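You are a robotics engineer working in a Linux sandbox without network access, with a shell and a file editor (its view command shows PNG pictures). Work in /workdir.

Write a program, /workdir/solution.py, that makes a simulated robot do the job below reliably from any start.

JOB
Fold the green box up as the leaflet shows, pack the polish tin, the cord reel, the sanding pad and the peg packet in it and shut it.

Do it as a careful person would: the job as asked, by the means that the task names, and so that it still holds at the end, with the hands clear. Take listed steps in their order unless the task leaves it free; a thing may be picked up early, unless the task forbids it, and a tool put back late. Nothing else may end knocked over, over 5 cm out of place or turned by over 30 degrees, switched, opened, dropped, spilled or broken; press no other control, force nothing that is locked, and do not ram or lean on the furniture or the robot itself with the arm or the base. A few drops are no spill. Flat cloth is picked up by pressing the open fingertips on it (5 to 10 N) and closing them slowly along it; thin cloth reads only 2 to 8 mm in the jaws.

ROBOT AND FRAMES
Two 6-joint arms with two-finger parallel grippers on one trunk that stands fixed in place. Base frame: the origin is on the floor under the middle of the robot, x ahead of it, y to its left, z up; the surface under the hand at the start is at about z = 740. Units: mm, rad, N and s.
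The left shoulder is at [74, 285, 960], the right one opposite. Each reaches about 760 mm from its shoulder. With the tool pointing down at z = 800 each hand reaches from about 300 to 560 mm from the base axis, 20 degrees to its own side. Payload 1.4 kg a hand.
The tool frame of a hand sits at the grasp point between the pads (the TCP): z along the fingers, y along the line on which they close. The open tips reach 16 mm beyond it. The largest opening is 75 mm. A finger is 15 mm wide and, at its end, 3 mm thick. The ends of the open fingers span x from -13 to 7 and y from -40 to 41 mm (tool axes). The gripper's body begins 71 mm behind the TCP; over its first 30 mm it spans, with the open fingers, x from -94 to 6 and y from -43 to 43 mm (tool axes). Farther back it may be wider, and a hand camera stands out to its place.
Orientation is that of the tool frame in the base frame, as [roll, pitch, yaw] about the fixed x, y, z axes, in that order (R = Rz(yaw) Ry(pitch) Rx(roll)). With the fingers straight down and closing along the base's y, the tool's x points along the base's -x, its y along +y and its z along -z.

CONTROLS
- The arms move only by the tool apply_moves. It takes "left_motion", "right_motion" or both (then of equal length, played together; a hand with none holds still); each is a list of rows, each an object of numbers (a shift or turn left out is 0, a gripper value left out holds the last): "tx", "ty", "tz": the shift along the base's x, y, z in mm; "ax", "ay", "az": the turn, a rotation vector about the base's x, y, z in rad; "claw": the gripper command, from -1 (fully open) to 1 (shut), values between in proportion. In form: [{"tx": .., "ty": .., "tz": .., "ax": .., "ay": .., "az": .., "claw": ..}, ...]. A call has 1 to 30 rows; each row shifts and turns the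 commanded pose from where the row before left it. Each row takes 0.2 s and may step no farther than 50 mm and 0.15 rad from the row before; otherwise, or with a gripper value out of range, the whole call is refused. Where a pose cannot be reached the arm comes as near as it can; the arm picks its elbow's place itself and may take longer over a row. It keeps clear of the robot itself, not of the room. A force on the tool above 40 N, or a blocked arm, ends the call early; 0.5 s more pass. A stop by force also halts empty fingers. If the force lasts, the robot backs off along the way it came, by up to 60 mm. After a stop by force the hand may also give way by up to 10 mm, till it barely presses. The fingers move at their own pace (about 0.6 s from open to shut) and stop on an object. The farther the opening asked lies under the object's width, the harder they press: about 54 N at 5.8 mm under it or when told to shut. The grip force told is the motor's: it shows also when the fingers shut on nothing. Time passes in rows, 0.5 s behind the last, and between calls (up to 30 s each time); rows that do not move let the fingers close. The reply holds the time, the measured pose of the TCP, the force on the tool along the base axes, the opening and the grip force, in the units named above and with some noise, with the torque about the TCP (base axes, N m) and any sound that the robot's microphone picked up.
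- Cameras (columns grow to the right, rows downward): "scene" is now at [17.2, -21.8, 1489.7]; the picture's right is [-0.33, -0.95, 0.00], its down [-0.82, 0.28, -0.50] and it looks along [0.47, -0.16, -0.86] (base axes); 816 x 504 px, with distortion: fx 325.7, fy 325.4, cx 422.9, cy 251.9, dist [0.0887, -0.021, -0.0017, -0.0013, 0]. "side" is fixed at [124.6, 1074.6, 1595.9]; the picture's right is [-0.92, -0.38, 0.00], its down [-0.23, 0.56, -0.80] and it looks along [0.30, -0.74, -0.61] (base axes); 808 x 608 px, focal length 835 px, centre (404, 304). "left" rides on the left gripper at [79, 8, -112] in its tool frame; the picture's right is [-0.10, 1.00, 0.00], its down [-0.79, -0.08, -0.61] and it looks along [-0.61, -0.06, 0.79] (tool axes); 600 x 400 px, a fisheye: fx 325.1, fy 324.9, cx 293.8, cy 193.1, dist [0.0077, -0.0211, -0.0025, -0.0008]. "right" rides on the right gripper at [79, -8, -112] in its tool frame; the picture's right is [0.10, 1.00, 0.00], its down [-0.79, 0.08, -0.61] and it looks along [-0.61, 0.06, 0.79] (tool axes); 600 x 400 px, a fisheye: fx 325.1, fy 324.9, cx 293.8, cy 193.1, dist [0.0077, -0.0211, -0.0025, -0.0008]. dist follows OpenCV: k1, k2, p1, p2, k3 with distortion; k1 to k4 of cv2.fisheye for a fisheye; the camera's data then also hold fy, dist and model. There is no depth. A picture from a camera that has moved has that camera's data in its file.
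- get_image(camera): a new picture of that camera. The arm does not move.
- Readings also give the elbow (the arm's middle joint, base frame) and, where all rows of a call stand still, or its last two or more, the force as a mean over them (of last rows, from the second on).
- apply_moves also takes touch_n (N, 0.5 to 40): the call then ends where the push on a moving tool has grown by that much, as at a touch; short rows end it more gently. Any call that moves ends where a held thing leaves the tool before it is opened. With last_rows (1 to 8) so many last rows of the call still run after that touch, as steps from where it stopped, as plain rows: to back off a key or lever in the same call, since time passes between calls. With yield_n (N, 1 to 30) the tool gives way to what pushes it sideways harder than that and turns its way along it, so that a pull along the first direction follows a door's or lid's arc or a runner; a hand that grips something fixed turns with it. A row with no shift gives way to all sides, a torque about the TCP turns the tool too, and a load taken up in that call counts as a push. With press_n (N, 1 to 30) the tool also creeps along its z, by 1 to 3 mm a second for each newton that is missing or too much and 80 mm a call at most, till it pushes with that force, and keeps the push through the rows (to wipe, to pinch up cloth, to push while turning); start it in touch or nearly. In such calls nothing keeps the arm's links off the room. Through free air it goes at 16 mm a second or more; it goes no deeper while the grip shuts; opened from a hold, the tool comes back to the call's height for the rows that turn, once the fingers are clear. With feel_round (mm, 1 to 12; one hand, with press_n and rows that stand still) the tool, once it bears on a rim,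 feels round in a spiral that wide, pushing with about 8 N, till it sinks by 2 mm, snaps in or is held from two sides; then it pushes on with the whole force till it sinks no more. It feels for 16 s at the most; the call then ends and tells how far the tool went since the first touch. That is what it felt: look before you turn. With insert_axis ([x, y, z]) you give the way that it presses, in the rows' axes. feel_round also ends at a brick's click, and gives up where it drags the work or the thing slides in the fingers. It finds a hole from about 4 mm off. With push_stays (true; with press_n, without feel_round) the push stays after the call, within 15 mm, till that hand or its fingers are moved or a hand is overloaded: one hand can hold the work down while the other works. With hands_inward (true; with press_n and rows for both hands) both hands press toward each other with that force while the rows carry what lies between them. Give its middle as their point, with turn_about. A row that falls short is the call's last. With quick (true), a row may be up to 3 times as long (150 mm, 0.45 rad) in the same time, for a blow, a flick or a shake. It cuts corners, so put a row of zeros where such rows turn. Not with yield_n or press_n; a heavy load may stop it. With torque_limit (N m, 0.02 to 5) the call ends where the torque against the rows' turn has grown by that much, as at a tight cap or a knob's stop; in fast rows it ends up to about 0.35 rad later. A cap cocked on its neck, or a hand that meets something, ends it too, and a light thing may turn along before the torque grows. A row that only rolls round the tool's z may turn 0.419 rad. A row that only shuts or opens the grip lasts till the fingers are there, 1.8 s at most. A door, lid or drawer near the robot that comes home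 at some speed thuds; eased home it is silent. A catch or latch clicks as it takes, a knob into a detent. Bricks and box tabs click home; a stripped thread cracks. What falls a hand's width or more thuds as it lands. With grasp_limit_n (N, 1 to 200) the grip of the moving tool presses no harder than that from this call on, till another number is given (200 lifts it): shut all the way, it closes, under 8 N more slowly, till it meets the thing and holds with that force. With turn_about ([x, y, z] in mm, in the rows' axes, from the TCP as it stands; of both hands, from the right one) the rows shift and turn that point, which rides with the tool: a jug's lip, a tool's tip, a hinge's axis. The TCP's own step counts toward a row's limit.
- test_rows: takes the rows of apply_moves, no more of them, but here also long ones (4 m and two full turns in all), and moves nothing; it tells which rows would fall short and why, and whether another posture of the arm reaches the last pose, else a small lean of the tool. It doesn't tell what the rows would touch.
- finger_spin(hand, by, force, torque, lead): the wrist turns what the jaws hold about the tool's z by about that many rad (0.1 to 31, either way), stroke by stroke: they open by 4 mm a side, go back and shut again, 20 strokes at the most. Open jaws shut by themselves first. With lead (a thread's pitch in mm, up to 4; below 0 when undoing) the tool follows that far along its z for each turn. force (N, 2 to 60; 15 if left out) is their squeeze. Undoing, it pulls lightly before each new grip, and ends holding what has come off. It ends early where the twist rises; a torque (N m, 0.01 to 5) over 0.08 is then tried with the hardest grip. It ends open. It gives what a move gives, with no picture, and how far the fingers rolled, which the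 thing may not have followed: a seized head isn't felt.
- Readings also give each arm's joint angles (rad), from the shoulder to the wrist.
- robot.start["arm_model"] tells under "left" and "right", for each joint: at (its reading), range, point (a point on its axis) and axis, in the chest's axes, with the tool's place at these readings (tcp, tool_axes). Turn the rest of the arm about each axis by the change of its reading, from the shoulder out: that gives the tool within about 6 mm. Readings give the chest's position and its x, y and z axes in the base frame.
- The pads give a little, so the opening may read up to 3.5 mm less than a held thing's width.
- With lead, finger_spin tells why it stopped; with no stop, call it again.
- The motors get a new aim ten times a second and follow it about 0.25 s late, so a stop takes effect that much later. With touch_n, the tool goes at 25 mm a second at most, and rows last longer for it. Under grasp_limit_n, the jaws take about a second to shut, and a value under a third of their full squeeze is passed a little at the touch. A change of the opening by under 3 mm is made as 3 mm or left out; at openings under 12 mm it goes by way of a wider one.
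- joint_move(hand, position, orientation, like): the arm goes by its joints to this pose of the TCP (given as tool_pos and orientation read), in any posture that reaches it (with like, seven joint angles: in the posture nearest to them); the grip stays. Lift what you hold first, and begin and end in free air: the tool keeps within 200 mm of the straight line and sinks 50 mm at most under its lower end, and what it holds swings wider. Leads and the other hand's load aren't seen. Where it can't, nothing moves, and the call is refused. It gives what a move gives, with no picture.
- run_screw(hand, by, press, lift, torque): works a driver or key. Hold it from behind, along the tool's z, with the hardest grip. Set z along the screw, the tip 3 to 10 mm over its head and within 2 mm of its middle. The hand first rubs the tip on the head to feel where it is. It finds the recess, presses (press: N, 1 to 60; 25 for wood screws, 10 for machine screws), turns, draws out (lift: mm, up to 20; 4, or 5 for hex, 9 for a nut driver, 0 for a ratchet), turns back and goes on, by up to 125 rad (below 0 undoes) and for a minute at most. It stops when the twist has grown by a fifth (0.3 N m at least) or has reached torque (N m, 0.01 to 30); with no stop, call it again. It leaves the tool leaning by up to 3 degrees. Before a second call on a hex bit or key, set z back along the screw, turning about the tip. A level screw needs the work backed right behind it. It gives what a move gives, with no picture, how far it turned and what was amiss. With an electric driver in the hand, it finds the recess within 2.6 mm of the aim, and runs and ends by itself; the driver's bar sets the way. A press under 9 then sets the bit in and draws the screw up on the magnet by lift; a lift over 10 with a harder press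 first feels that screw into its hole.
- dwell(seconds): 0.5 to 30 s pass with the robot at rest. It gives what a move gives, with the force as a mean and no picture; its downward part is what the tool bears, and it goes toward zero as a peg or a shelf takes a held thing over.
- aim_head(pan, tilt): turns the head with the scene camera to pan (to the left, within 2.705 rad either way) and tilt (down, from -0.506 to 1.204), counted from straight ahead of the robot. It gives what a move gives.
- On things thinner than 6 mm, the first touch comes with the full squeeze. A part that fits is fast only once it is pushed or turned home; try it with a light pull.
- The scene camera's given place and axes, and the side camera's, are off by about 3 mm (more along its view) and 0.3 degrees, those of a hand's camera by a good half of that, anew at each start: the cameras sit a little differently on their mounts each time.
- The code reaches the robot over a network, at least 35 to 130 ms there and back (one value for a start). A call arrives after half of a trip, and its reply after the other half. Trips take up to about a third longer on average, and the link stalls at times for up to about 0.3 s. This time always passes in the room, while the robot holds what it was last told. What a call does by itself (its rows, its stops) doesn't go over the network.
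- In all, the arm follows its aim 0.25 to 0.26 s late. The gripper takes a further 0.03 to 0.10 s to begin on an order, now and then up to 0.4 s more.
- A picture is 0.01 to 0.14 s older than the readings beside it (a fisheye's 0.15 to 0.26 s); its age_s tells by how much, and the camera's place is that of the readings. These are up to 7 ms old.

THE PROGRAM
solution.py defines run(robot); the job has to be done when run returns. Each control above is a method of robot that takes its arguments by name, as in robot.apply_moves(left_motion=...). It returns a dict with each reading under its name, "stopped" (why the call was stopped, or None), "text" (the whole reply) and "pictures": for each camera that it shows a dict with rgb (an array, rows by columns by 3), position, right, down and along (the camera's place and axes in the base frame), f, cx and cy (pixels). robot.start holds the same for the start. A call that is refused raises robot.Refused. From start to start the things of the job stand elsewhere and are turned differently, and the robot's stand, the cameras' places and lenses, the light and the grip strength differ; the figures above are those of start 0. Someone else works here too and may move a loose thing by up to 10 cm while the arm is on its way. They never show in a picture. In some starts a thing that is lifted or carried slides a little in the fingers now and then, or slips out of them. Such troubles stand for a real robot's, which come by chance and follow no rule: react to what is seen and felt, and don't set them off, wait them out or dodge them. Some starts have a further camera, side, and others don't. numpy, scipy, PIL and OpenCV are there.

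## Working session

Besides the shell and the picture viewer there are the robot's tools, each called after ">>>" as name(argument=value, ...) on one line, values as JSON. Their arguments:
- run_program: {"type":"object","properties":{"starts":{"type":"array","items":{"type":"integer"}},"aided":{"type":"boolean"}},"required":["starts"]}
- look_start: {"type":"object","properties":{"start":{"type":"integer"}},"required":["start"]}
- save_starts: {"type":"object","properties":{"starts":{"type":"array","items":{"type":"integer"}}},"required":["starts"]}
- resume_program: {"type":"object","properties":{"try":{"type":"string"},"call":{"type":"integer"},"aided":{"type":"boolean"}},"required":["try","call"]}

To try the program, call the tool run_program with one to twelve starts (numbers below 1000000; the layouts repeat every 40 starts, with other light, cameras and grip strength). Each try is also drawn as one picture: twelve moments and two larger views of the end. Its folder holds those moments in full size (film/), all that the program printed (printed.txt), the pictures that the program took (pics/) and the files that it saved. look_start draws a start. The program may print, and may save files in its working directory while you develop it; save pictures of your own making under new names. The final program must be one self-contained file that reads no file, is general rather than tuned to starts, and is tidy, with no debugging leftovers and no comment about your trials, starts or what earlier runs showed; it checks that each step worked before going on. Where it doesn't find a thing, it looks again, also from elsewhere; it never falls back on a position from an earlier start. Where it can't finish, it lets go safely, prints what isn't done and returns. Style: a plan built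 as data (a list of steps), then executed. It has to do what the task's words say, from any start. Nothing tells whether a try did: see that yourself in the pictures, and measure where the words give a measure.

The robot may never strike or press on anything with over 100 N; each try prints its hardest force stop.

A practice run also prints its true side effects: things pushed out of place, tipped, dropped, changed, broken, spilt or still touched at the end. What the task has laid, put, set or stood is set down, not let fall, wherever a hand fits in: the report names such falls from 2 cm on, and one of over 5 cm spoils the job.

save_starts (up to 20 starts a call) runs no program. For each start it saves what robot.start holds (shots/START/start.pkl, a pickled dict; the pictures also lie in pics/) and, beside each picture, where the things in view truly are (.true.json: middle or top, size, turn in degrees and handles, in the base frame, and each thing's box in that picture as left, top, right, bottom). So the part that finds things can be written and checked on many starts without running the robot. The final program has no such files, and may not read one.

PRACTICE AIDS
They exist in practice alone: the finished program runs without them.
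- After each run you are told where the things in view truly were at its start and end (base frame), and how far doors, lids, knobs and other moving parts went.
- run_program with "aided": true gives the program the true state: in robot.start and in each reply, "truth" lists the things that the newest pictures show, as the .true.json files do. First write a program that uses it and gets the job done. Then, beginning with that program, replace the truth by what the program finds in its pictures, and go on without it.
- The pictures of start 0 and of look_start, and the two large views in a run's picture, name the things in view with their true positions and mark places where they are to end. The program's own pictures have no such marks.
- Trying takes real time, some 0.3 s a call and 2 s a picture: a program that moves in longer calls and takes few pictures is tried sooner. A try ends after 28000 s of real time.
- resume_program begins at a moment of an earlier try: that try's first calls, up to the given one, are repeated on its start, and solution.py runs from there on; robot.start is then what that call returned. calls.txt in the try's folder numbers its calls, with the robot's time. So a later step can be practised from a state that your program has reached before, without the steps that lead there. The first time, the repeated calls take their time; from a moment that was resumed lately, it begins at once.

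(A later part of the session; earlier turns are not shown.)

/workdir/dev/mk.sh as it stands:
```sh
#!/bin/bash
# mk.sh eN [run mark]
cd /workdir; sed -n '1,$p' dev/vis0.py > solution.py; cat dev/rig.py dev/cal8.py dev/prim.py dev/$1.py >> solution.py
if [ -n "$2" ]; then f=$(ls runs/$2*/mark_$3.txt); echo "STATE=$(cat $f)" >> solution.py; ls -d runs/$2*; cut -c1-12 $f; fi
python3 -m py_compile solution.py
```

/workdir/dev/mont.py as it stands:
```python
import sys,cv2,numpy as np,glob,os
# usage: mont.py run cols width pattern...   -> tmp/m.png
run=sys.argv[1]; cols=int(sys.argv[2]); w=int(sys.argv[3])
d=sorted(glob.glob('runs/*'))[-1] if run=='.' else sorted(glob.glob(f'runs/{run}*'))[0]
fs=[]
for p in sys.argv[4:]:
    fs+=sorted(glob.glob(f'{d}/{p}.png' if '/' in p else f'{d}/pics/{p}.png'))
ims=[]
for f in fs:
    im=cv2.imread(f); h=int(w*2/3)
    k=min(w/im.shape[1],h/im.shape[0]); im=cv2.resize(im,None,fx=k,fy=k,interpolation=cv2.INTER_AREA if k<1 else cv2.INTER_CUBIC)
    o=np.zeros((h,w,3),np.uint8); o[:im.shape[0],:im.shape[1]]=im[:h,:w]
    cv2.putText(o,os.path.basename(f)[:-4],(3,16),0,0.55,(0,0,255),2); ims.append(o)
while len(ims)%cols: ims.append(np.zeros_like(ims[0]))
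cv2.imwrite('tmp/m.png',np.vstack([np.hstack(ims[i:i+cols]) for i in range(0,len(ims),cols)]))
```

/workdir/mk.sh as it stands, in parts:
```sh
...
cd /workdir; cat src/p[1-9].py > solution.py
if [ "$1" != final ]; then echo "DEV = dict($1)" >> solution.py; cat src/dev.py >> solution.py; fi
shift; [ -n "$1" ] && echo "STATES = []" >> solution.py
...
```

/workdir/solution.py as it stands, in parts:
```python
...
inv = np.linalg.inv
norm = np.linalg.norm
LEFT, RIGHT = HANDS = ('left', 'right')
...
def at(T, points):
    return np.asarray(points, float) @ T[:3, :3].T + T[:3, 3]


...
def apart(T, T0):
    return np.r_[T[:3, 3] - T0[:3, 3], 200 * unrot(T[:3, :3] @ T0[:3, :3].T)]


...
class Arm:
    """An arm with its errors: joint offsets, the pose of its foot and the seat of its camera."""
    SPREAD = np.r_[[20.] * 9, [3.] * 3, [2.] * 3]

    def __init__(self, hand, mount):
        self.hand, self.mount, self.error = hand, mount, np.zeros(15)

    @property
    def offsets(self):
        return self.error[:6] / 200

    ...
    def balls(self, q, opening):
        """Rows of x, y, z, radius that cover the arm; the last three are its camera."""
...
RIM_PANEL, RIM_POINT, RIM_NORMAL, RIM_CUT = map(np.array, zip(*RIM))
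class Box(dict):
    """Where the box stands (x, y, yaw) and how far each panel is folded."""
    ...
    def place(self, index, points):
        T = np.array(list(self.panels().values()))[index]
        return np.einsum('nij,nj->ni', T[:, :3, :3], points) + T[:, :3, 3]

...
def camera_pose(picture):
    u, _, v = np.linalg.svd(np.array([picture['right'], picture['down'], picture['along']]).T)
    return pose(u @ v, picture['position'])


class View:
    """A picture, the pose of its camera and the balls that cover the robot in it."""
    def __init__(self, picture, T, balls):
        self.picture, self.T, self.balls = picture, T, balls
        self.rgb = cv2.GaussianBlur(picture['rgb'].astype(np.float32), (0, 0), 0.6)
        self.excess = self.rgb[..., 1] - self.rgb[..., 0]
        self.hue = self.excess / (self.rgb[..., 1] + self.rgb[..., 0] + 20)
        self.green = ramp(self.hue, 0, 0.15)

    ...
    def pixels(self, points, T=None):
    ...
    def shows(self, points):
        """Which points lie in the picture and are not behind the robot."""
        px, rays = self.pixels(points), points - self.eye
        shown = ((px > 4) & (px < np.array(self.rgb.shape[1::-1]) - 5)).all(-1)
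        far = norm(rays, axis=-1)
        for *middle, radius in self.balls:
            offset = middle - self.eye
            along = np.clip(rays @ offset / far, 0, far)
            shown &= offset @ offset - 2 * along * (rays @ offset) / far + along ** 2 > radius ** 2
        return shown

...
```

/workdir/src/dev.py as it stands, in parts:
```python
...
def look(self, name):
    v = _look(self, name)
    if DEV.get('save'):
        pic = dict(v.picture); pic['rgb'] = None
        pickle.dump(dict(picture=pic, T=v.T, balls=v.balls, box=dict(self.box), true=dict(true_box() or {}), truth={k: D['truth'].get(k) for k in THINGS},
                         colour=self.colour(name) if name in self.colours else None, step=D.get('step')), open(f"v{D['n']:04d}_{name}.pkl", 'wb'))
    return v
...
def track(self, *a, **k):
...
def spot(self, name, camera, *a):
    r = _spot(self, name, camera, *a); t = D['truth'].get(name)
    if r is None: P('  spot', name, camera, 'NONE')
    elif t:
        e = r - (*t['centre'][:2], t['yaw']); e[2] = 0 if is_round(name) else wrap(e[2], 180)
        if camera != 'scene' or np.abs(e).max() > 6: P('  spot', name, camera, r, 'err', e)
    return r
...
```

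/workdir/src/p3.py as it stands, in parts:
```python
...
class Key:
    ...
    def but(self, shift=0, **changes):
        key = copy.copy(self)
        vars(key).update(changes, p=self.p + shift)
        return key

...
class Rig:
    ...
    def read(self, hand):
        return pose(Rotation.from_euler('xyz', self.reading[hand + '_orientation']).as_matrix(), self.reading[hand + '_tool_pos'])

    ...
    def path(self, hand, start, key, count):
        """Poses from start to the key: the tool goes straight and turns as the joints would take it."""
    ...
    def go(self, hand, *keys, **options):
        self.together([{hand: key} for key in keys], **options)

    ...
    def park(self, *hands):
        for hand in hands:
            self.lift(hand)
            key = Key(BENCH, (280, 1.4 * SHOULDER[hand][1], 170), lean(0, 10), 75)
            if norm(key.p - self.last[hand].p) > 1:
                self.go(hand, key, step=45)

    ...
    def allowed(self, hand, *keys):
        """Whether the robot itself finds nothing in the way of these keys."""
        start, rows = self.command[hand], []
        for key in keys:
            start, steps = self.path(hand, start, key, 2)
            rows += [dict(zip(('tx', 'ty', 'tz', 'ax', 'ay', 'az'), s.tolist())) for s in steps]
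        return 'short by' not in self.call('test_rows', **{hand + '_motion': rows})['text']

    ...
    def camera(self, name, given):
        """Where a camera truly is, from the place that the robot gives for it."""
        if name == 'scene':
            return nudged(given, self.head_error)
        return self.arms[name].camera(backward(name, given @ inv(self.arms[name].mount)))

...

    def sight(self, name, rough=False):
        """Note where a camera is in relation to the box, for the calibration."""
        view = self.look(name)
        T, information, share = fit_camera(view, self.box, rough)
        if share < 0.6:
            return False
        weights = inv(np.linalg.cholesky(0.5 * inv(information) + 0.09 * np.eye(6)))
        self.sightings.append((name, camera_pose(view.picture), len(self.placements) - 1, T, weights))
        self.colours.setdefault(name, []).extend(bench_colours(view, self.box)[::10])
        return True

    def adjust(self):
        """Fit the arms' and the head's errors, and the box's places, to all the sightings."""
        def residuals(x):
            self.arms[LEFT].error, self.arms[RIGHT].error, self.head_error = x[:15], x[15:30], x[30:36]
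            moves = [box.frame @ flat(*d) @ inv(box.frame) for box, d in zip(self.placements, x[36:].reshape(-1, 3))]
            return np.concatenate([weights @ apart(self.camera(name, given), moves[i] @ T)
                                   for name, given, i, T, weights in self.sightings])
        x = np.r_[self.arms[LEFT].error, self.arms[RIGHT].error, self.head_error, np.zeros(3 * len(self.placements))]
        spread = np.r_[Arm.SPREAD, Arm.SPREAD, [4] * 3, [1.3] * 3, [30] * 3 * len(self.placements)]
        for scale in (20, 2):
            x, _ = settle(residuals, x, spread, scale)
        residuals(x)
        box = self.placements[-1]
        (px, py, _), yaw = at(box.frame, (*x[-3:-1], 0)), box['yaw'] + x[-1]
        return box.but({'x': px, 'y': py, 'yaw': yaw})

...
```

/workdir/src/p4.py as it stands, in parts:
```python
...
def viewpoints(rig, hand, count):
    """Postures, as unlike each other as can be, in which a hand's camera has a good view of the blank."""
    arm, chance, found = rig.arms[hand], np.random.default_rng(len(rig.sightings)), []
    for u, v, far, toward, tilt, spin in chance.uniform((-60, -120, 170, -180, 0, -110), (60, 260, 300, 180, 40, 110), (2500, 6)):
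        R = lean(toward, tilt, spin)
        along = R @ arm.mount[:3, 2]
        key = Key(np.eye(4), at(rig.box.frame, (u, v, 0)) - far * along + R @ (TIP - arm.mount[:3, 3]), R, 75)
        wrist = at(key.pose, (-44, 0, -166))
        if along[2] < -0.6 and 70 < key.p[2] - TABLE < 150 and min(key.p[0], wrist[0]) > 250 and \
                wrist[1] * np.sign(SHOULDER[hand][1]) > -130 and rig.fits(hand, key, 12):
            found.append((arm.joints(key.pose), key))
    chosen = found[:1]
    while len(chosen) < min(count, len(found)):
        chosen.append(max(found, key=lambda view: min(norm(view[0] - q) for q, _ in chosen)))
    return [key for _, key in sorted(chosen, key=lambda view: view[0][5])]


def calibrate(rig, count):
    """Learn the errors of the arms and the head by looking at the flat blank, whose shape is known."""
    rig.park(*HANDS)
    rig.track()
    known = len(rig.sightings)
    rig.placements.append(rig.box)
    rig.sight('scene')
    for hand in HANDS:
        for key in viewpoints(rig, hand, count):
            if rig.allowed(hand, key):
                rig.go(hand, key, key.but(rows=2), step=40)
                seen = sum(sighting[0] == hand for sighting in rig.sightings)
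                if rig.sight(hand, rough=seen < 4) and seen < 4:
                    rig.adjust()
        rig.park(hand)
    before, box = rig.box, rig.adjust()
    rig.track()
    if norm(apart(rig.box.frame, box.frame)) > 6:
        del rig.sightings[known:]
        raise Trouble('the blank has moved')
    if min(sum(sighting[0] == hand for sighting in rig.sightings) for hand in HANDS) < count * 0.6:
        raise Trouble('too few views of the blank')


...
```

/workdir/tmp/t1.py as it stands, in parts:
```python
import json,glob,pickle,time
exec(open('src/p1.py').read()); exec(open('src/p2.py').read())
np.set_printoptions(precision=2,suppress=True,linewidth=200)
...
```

```bash
cd /workdir; awk '/=== 2 /{p=1} p' runs/065_start24/out.txt | cut -c1-150; tail -8 runs/065_start24/moves.txt | cut -c1-120; python3 dev/mont.py 065_start24 3 400 '0[4-6]?_right' 2>&1 | tail -1; ls runs/065_start24/pics | tail -12
```

```text
[41] === 2 clear the way t=51 real=91
[42]   set_aside sanding pad
[45]   spot sanding pad right [ 310. -134.  129.] err [32. 14.  1.]
[45]   TROUBLE the sanding pad has moved
[49]   track  at 472,317,171 err 2.0,-1.1,0.0  sh=0.98
[50]   set_aside sanding pad
[65]   spot sanding pad right [ 304. -168.  123.] err [35. -4. -5.]
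[65]   TROUBLE the sanding pad has moved
[68]   TEXT right hand out of reach: row 6 (row 6: the arm would meet the robot's body; short by 11.0 mm and 0.035 rad)
[70]   TEXT right hand out of reach: row 1 (row 1: the arm would meet the robot's body; short by 31.0 mm and 0.105 rad)
[70] FAILED clear the way a place is out of reach
[47] L 1 at [208 -72 170] miss [-0.4 -1.9  1.1] push [0 0 0] F [1 1 0] lag [ 0  0 -1  0  0  0] 2 o 74.9 
[48] R 9 at [ 77 757 170] miss [1.6 2.2 1.6] push [0 0 0] F [-2  2  1] lag [-1  0  0  1  0  0] 3 o 74.9 
[64] R 9 at [127 506  75] miss [2.7 0.4 1.4] push [0 0 0] F [0 0 2] lag [0 0 0 0 0 0] 3 o 74.9 
[66] R 5 at [124 505 110] miss [-2.2 -1.1  4.3] push [0 0 0] F [-1  0 -1] lag [ 0 -1  0  1  0  0] 5 o 74.9 
[67] L 1 at [208 -73 170] miss [-0.2 -1.8  1. ] push [0 0 0] F [0 0 1] lag [ 0  0 -1  0  0  0] 2 o 74.9 
[68] R 9 at [ 77 757 170] miss [-18.9  94.9  22.4] push [0 0 0] F [-1  1  1] lag [-19   0  -6   2   2 -37] 95 o 74.9 
[69] L 1 at [208 -73 170] miss [-0.2 -1.8  1. ] push [0 0 0] F [0 0 1] lag [ 0  0 -1  0  0  0] 2 o 74.9 
[70] R 3 at [ 77 757 170] miss [-18.3  93.6  21.5] push [0 0 0] F [ 0 -1 -1] lag [-18   0  -6   2   2 -37] 94 o 74.9 
048_scene.json
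048_scene.png
049_scene.json
049_scene.png
052_right.json
052_right.png
057_scene.json
057_scene.png
058_scene.json
058_scene.png
073_right.json
073_right.png
```

```bash
cd /workdir; grep "cal \|===" runs/065_start24/out.txt | cut -c1-260; python3 dev/mont.py 065_start24 3 480 '052_right' '073_right' '058_scene'
```

```text
[0] === 0 find the blank t=0 real=0
[4] === 1 calibrate roughly t=5 real=8
[41]   cal 11 [ 0.  -0.8  0.3 -1.8 -3.   0.9 -1.2  3.9  1.  -0.1  0.5 -0.1  0.9 -1.2 -2.9] [ -2.3  29.1 -27.   17.1  -1.3 -10.7  10.6 -15.8  37.1  -2.1   2.2   0.9   2.4   3.2   2.8] [-0.4  0.5  0.5 -0.9 -0.4 -0.1]
[41] === 2 clear the way t=51 real=91
```

View /workdir/tmp/m.png

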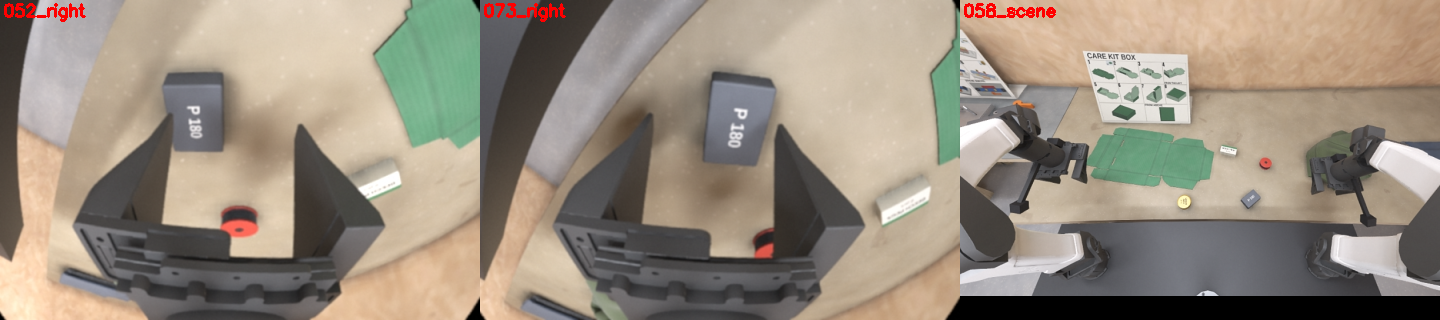

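```bash
cd /workdir; cat > tmp/lib.py <<'E'
import sys,pickle,glob,os,base64,zlib,numpy as np
from PIL import Image
src=''.join(open(f'src/p{i}.py').read() for i in (1,2,3,4,5,9)); exec(src)
np.set_printoptions(precision=1, suppress=True, linewidth=220, formatter={'float': lambda x: f'{x:.1f}', 'int': str})
def unplain(o):
    if isinstance(o, tuple) and len(o) == 2 and isinstance(o[0], str) and o[0].startswith('@'):
        if o[0] == '@Box': return Box(o[1])
        x = object.__new__(globals()[o[0][1:]]); vars(x).update(unplain(o[1])); return x
    if isinstance(o, dict): return {k: unplain(v) for k, v in o.items()}
    if isinstance(o, list): return [unplain(v) for v in o]
    return o
def load_rig(run,step):
    st=pickle.loads(zlib.decompress(base64.b64decode(open(glob.glob(f'runs/{run}/s{step:02d}_*.txt')[0]).read())))
    rig=object.__new__(Rig); vars(rig).update(unplain(st['rig'])); rig.reading=st['reading']; return rig
_c={}
def files(run):
    if run not in _c:
        import json
        idx={}
        for j in glob.glob(f'runs/{run}/pics/*.json'):
            if 'true' in j: continue
            idx.setdefault(j.split('_')[-1][:-5],[]).append(j[:-5]+'.png')
        out={}
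        for cam,l in idx.items():
            l.sort(key=lambda f:int(os.path.basename(f).split('_')[0])); vs=sorted(glob.glob(f'runs/{run}/v*_{cam}.pkl'))
            for v,p in zip(vs[::-1],l[::-1]): out[int(os.path.basename(v)[1:5])]=(v,p,cam)
        _c[run]=dict(sorted(out.items()))
    return _c[run]
def load_view(run,n):
    v,p,cam=files(run)[n]; d=pickle.load(open(v,'rb')); d['picture']['rgb']=np.array(Image.open(p).convert('RGB')); d['cam']=cam; d['file']=p
    return View(d['picture'],d['T'],d['balls']),d
E
cat > tmp/t7.py <<'E'
exec(open('tmp/lib.py').read())
for run in ('065_start0','065_start8','065_start4','065_start7'):
    r=load_rig(run,5)
    for h in HANDS: print(run[4:],h[0],r.arms[h].error)
run='065_start24'
for spread in (Arm.SPREAD.copy(), np.r_[[4.]*3,[12.]*3,[6.]*3,[2.5]*3,[2.]*3]):
    rig=load_rig(run,2); Arm.SPREAD=spread; rig.adjust(); print(rig.arms[RIGHT].error)
    for name,given,i,T,w in rig.sightings:
        if name=='right': print('  ',T[:3,3],apart(rig.camera(name,given),T), apart(given,T))
    for n in (45,65):
        v,d=load_view(run,n); v=View(v.picture,rig.camera('right',camera_pose(v.picture)),v.balls[:0]); t=d['truth']['sanding pad']['centre']
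        print(rig.spot('sanding pad','right',v,(180,400),(-260,-40)),t)
E
python3 tmp/t7.py
```

```text
start0 l [-1.8 1.3 1.7 -5.2 6.4 -7.6 -1.6 1.9 4.9 0.1 -2.4 -0.1 -0.7 -0.4 -0.4]
start0 r [-4.1 2.6 -1.6 3.3 12.2 -13.9 5.3 0.4 -1.3 -2.2 -2.5 0.1 0.1 1.4 -2.1]
start8 l [0.4 1.2 1.3 -16.3 -4.5 -18.0 -12.5 2.7 5.9 0.4 -2.8 0.3 -1.4 1.0 0.8]
start8 r [-1.9 4.3 1.5 -5.2 5.3 -2.0 -0.3 -2.8 9.4 0.0 -4.7 0.1 -2.8 -0.8 0.8]
start4 l [-0.4 4.0 0.9 11.4 2.2 19.7 18.9 -2.6 2.5 1.5 -5.6 -0.6 -0.6 1.2 0.6]
start4 r [1.4 2.9 1.4 3.3 -7.4 -6.0 7.8 7.4 5.5 -0.4 -3.8 0.0 1.7 -0.7 -3.5]
start7 l [1.3 2.8 2.2 -7.4 -4.3 -10.8 0.7 3.5 6.7 0.1 -4.1 -0.1 2.2 0.9 -4.4]
start7 r [0.4 4.4 -0.3 -0.3 0.1 0.1 6.6 1.7 6.3 0.2 -3.6 0.2 -1.4 3.4 -0.2]
[-2.2 29.0 -27.0 17.2 -1.3 -10.7 10.6 -15.9 36.8 -2.1 2.2 0.9 2.5 3.2 2.9]
   [472.7 -63.7 939.8] [2.1 -6.4 7.1 7.0 -7.0 1.2] [-18.7 12.2 4.4 23.3 -22.4 -8.2]
   [372.3 15.4 920.9] [-2.6 -1.4 -1.4 -1.8 1.8 -0.5] [-28.0 8.7 -9.3 24.0 -5.6 -6.5]
   [300.6 6.3 948.0] [2.4 -0.3 1.1 1.9 0.2 -0.4] [-19.5 15.4 -9.7 24.6 -10.9 -8.8]
   [352.0 14.4 978.1] [2.9 -4.0 -0.6 0.7 0.8 -0.1] [-14.5 11.4 -5.6 10.9 -10.9 -7.2]
   [268.2 145.5 967.2] [1.1 -3.6 -8.8 -6.1 8.8 -0.0] [-21.5 2.6 -7.9 12.6 0.7 -7.3]
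[312.0 -138.0 129.0] [278.0, -148.0, 750.0]
[304.0 -168.0 123.0] [269.0, -164.0, 750.0]
[-5.2 7.3 -12.6 23.5 -1.4 -15.1 7.2 -2.6 5.1 0.7 4.6 0.6 0.5 2.2 5.2]
   [472.7 -63.7 939.8] [0.4 -4.8 6.7 10.6 -4.8 2.1] [-18.7 12.2 4.4 23.3 -22.4 -8.2]
   [372.3 15.4 920.9] [-2.2 -3.3 -1.2 -0.8 2.6 -0.5] [-28.0 8.7 -9.3 24.0 -5.6 -6.5]
   [300.6 6.3 948.0] [3.0 -4.1 2.6 3.9 2.1 0.3] [-19.5 15.4 -9.7 24.6 -10.9 -8.8]
   [352.0 14.4 978.1] [0.2 -3.9 -0.0 5.7 0.5 -0.0] [-14.5 11.4 -5.6 10.9 -10.9 -7.2]
   [268.2 145.5 967.2] [-2.0 -9.0 -10.1 -2.9 8.7 0.6] [-21.5 2.6 -7.9 12.6 0.7 -7.3]
[290.0 -130.0 126.0] [278.0, -148.0, 750.0]
[276.0 -164.0 126.0] [269.0, -164.0, 750.0]
```

```bash
cd /workdir; python3 - <<'E'
s=open('src/p2.py').read()
s=s.replace("self.picture, self.T, self.balls = picture, T, balls","self.picture, self.T, self.balls = picture, T, list(zip(at(inv(T), balls[:, :3]), balls[:, 3]))")
s=s.replace("px, rays = self.pixels(points), points - self.eye","px, rays = self.pixels(points), at(inv(self.T), points)")
s=s.replace("""        for *middle, radius in self.balls:
            offset = middle - self.eye
""","""        for offset, radius in self.balls:
""")
open('src/p2.py','w').write(s)
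s=open('src/p1.py').read()
s=s.replace("SPREAD = np.r_[[20.] * 9, [3.] * 3, [2.] * 3]","SPREAD = np.repeat([4., 12, 7, 3, 2], 3)")
open('src/p1.py','w').write(s)
s=open('src/p3.py').read()
s=s.replace('''    def sight(self, name, rough=False):
        """Note where a camera is in relation to the box, for the calibration."""
        view = self.look(name)
''','''    def sight(self, name, view, rough=False):
        """Note where a camera was in relation to the box, for the calibration."""
        view.T = self.camera(name, camera_pose(view.picture))
''')
s=s.replace("[30] * 3 * len(self.placements)]","[8, 8, 2] * len(self.placements)]")
open('src/p3.py','w').write(s)
s=open('src/p4.py').read()
a=s.index("    known = len(rig.sightings)"); b=s.index("    rig.track()\n    if norm(apart")
s=s[:a]+'''    known, views = len(rig.sightings), [('scene', rig.look('scene'))]
    rig.placements.append(rig.box)
    rig.sight(*views[0])
    for hand in HANDS:
        for key in viewpoints(rig, hand, count):
            if rig.allowed(hand, key):
                rig.go(hand, key, key.but(rows=2), step=40)
                views.append((hand, rig.look(hand)))
                rough = sum(sighting[0] == hand for sighting in rig.sightings) < 4
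                if rig.sight(*views[-1], rough) and rough:
                    rig.adjust()
        rig.park(hand)
    for _ in range(2):
        rig.box = rig.placements[-1] = rig.adjust()
        del rig.sightings[known:]
        for view in views:
            rig.sight(*view)
    box = rig.adjust()
'''+s[b:]
s=s.replace("(60, 260, 300, 180, 40, 110)","(60, 260, 340, 180, 40, 110)")
open('src/p4.py','w').write(s)
s=open('src/dev.py').read()
s=s.replace("balls=v.balls,","balls=np.array([(*at(v.T, c), r) for c, r in v.balls]),")
open('src/dev.py','w').write(s)
E
cat > tmp/t7.py <<'E'
exec(open('tmp/lib.py').read())
run='065_start24'
rig=load_rig(run,1); rig.placements.append(rig.box); views=[]
for n,(v,p,cam) in files(run).items():
    if 6<=n<41:
        view,d=load_view(run,n); views.append((cam,view)); rough=cam!='scene' and sum(s[0]==cam for s in rig.sightings)<4
        ok=rig.sight(cam,view,rough)
        if ok and rough: rig.adjust()
for it in range(4):
    rig.box=rig.placements[-1]=rig.adjust(); print(rig.arms[RIGHT].error, rig.box)
    for name,given,i,T,w in rig.sightings:
        if name=='right' and it in (0,3): print('  ',T[:3,3],apart(rig.camera(name,given),T), w@apart(rig.camera(name,given),T))
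    v,d=load_view(run,65); v.T=rig.camera('right',camera_pose(v.picture)); t=d['truth']['sanding pad']['centre']
    print(rig.spot('sanding pad','right',v,(180,400),(-260,-40)),t)
    del rig.sightings[:]
    for view in views: rig.sight(*view)
ims=[]
for cam,v in views[-5:]:
    im=v.picture['rgb'][...,::-1].copy(); v.T=rig.camera(cam,camera_pose(v.picture))
    for x,y in v.pixels(rig.box.place(RIM_PANEL,RIM_POINT)[RIM_CUT]): cv2.circle(im,(int(x),int(y)),1,(0,0,255),-1)
    ims.append(cv2.resize(im,(450,300)))
cv2.imwrite('tmp/m.png',np.vstack([np.hstack(ims[:3]),np.hstack(ims[3:]+[ims[0]*0])]))
E
python3 tmp/t7.py
```

```text
[-4.9 8.2 -13.5 23.9 -1.7 -15.6 8.2 -1.8 5.9 2.1 4.5 -0.0 1.3 3.3 5.2] {'x': np.float64(472.25141099350697), 'y': np.float64(315.9418160657158), 'yaw': np.float64(171.0825415561538)}
   [472.1 -63.1 940.5] [1.0 -5.7 5.6 12.2 -4.4 2.6] [1.6 -9.1 20.9 31.5 -12.7 4.2]
   [371.9 15.6 921.0] [-1.7 -3.2 -1.6 0.2 2.7 -0.6] [-3.0 -9.0 -2.3 -1.5 9.9 -1.6]
   [300.8 5.8 948.0] [2.5 -3.1 2.3 4.4 1.9 0.3] [4.3 -2.8 3.3 8.5 -0.4 -2.4]
   [352.1 14.5 978.0] [0.2 -2.9 0.6 6.9 0.2 0.2] [0.2 -6.3 4.6 19.0 -3.0 1.4]
   [268.0 145.2 966.6] [-1.4 -6.8 -8.4 -2.3 8.6 0.6] [-3.5 -16.0 -15.3 -13.3 32.7 -0.3]
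[276.0 -162.0 126.0] [269.0, -164.0, 750.0]
[-5.2 7.6 -12.7 24.5 -1.8 -16.5 8.2 -0.7 5.4 3.4 4.4 -0.5 1.3 3.3 5.3] {'x': np.float64(472.1942177913931), 'y': np.float64(314.8317222140781), 'yaw': np.float64(171.08772100875942)}
[272.0 -160.0 126.0] [269.0, -164.0, 750.0]
[-5.3 7.6 -12.6 24.7 -1.9 -16.7 8.2 -0.6 5.3 3.7 4.3 -0.6 1.3 3.3 5.3] {'x': np.float64(472.216616407536), 'y': np.float64(314.5177581383755), 'yaw': np.float64(171.08214309267169)}
[272.0 -160.0 126.0] [269.0, -164.0, 750.0]
[-5.3 7.6 -12.6 24.7 -1.9 -16.8 8.2 -0.5 5.4 3.8 4.3 -0.6 1.4 3.3 5.3] {'x': np.float64(472.2043891145082), 'y': np.float64(314.4618379457852), 'yaw': np.float64(171.0816787687415)}
   [472.8 -68.0 940.4] [0.5 -2.4 5.3 12.9 -3.8 2.1] [0.8 -3.7 14.4 37.0 -10.0 3.6]
   [372.2 10.8 921.0] [-1.5 0.2 -1.4 0.2 2.7 -1.3] [-2.7 0.0 -1.8 -0.1 10.2 -3.2]
   [301.1 0.8 948.0] [2.5 0.3 2.6 4.7 2.2 -0.1] [4.3 3.1 2.8 13.7 0.7 -1.1]
   [352.4 9.6 978.0] [-0.4 0.6 0.6 8.3 0.3 -0.3] [-0.6 1.0 0.4 25.8 -1.1 -0.1]
   [268.2 140.2 966.6] [-1.5 -3.1 -8.3 -1.6 8.4 0.3] [-3.7 -7.5 -16.6 -8.3 32.3 -0.1]
[272.0 -160.0 126.0] [269.0, -164.0, 750.0]
```

View /workdir/tmp/m.png

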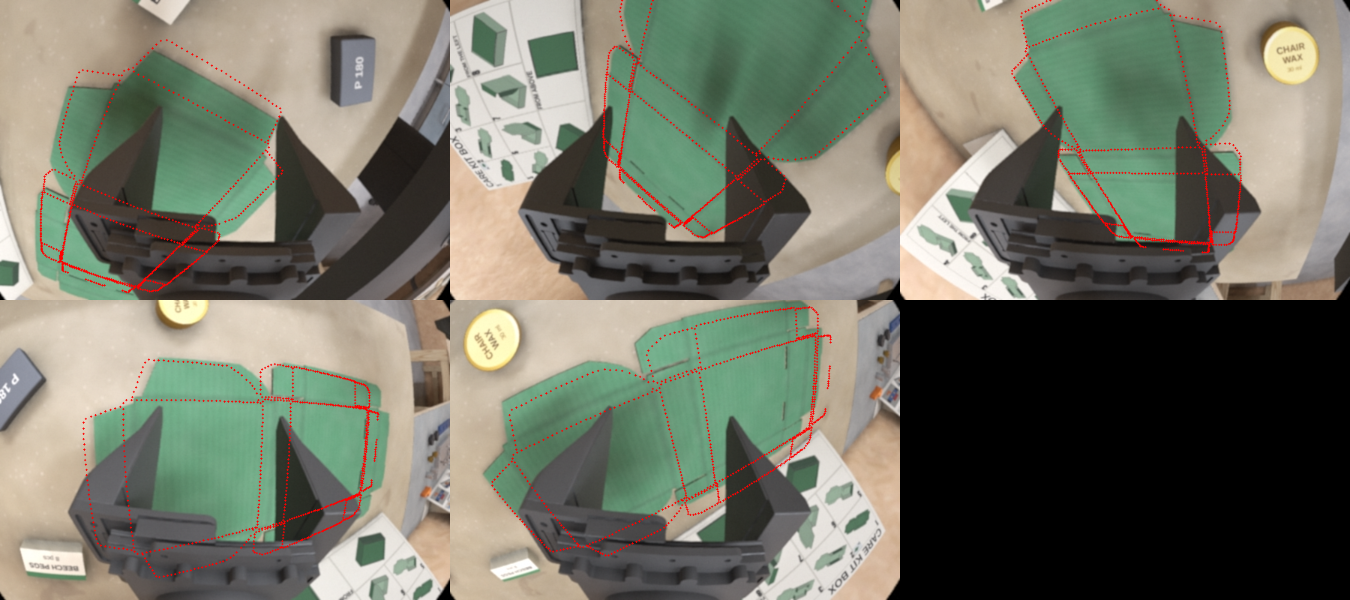

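```bash
cd /workdir; ls; wc src/*.py; cat mk.sh; ls runs | tail -5
```

```text
__pycache__
dev
lg.sh
mk.sh
pics
runs
shots
solution.py
src
start0
tmp
  137  1024  8496 src/dev.py
  285  1465 10425 src/p1.py
  313  2096 15735 src/p2.py
  256  1443 12634 src/p3.py
  353  2309 17543 src/p4.py
  398  2458 18834 src/p5.py
   67   288  2415 src/p9.py
 1809 11083 86082 total
#!/bin/bash
# mk.sh "DEV dict" [run-prefix step]...   |  mk.sh final
cd /workdir; cat src/p[1-9].py > solution.py
if [ "$1" != final ]; then echo "DEV = dict($1)" >> solution.py; cat src/dev.py >> solution.py; fi
shift; [ -n "$1" ] && echo "STATES = []" >> solution.py
while [ -n "$1" ]; do f=$(ls runs/$1/s$(printf %02d $2)_*.txt); echo "STATES.append('$(cat $f)')" >> solution.py; echo $f; shift; shift; done
python3 -m py_compile solution.py
065_start4
065_start7
065_start8
066_start0
067_start0
```

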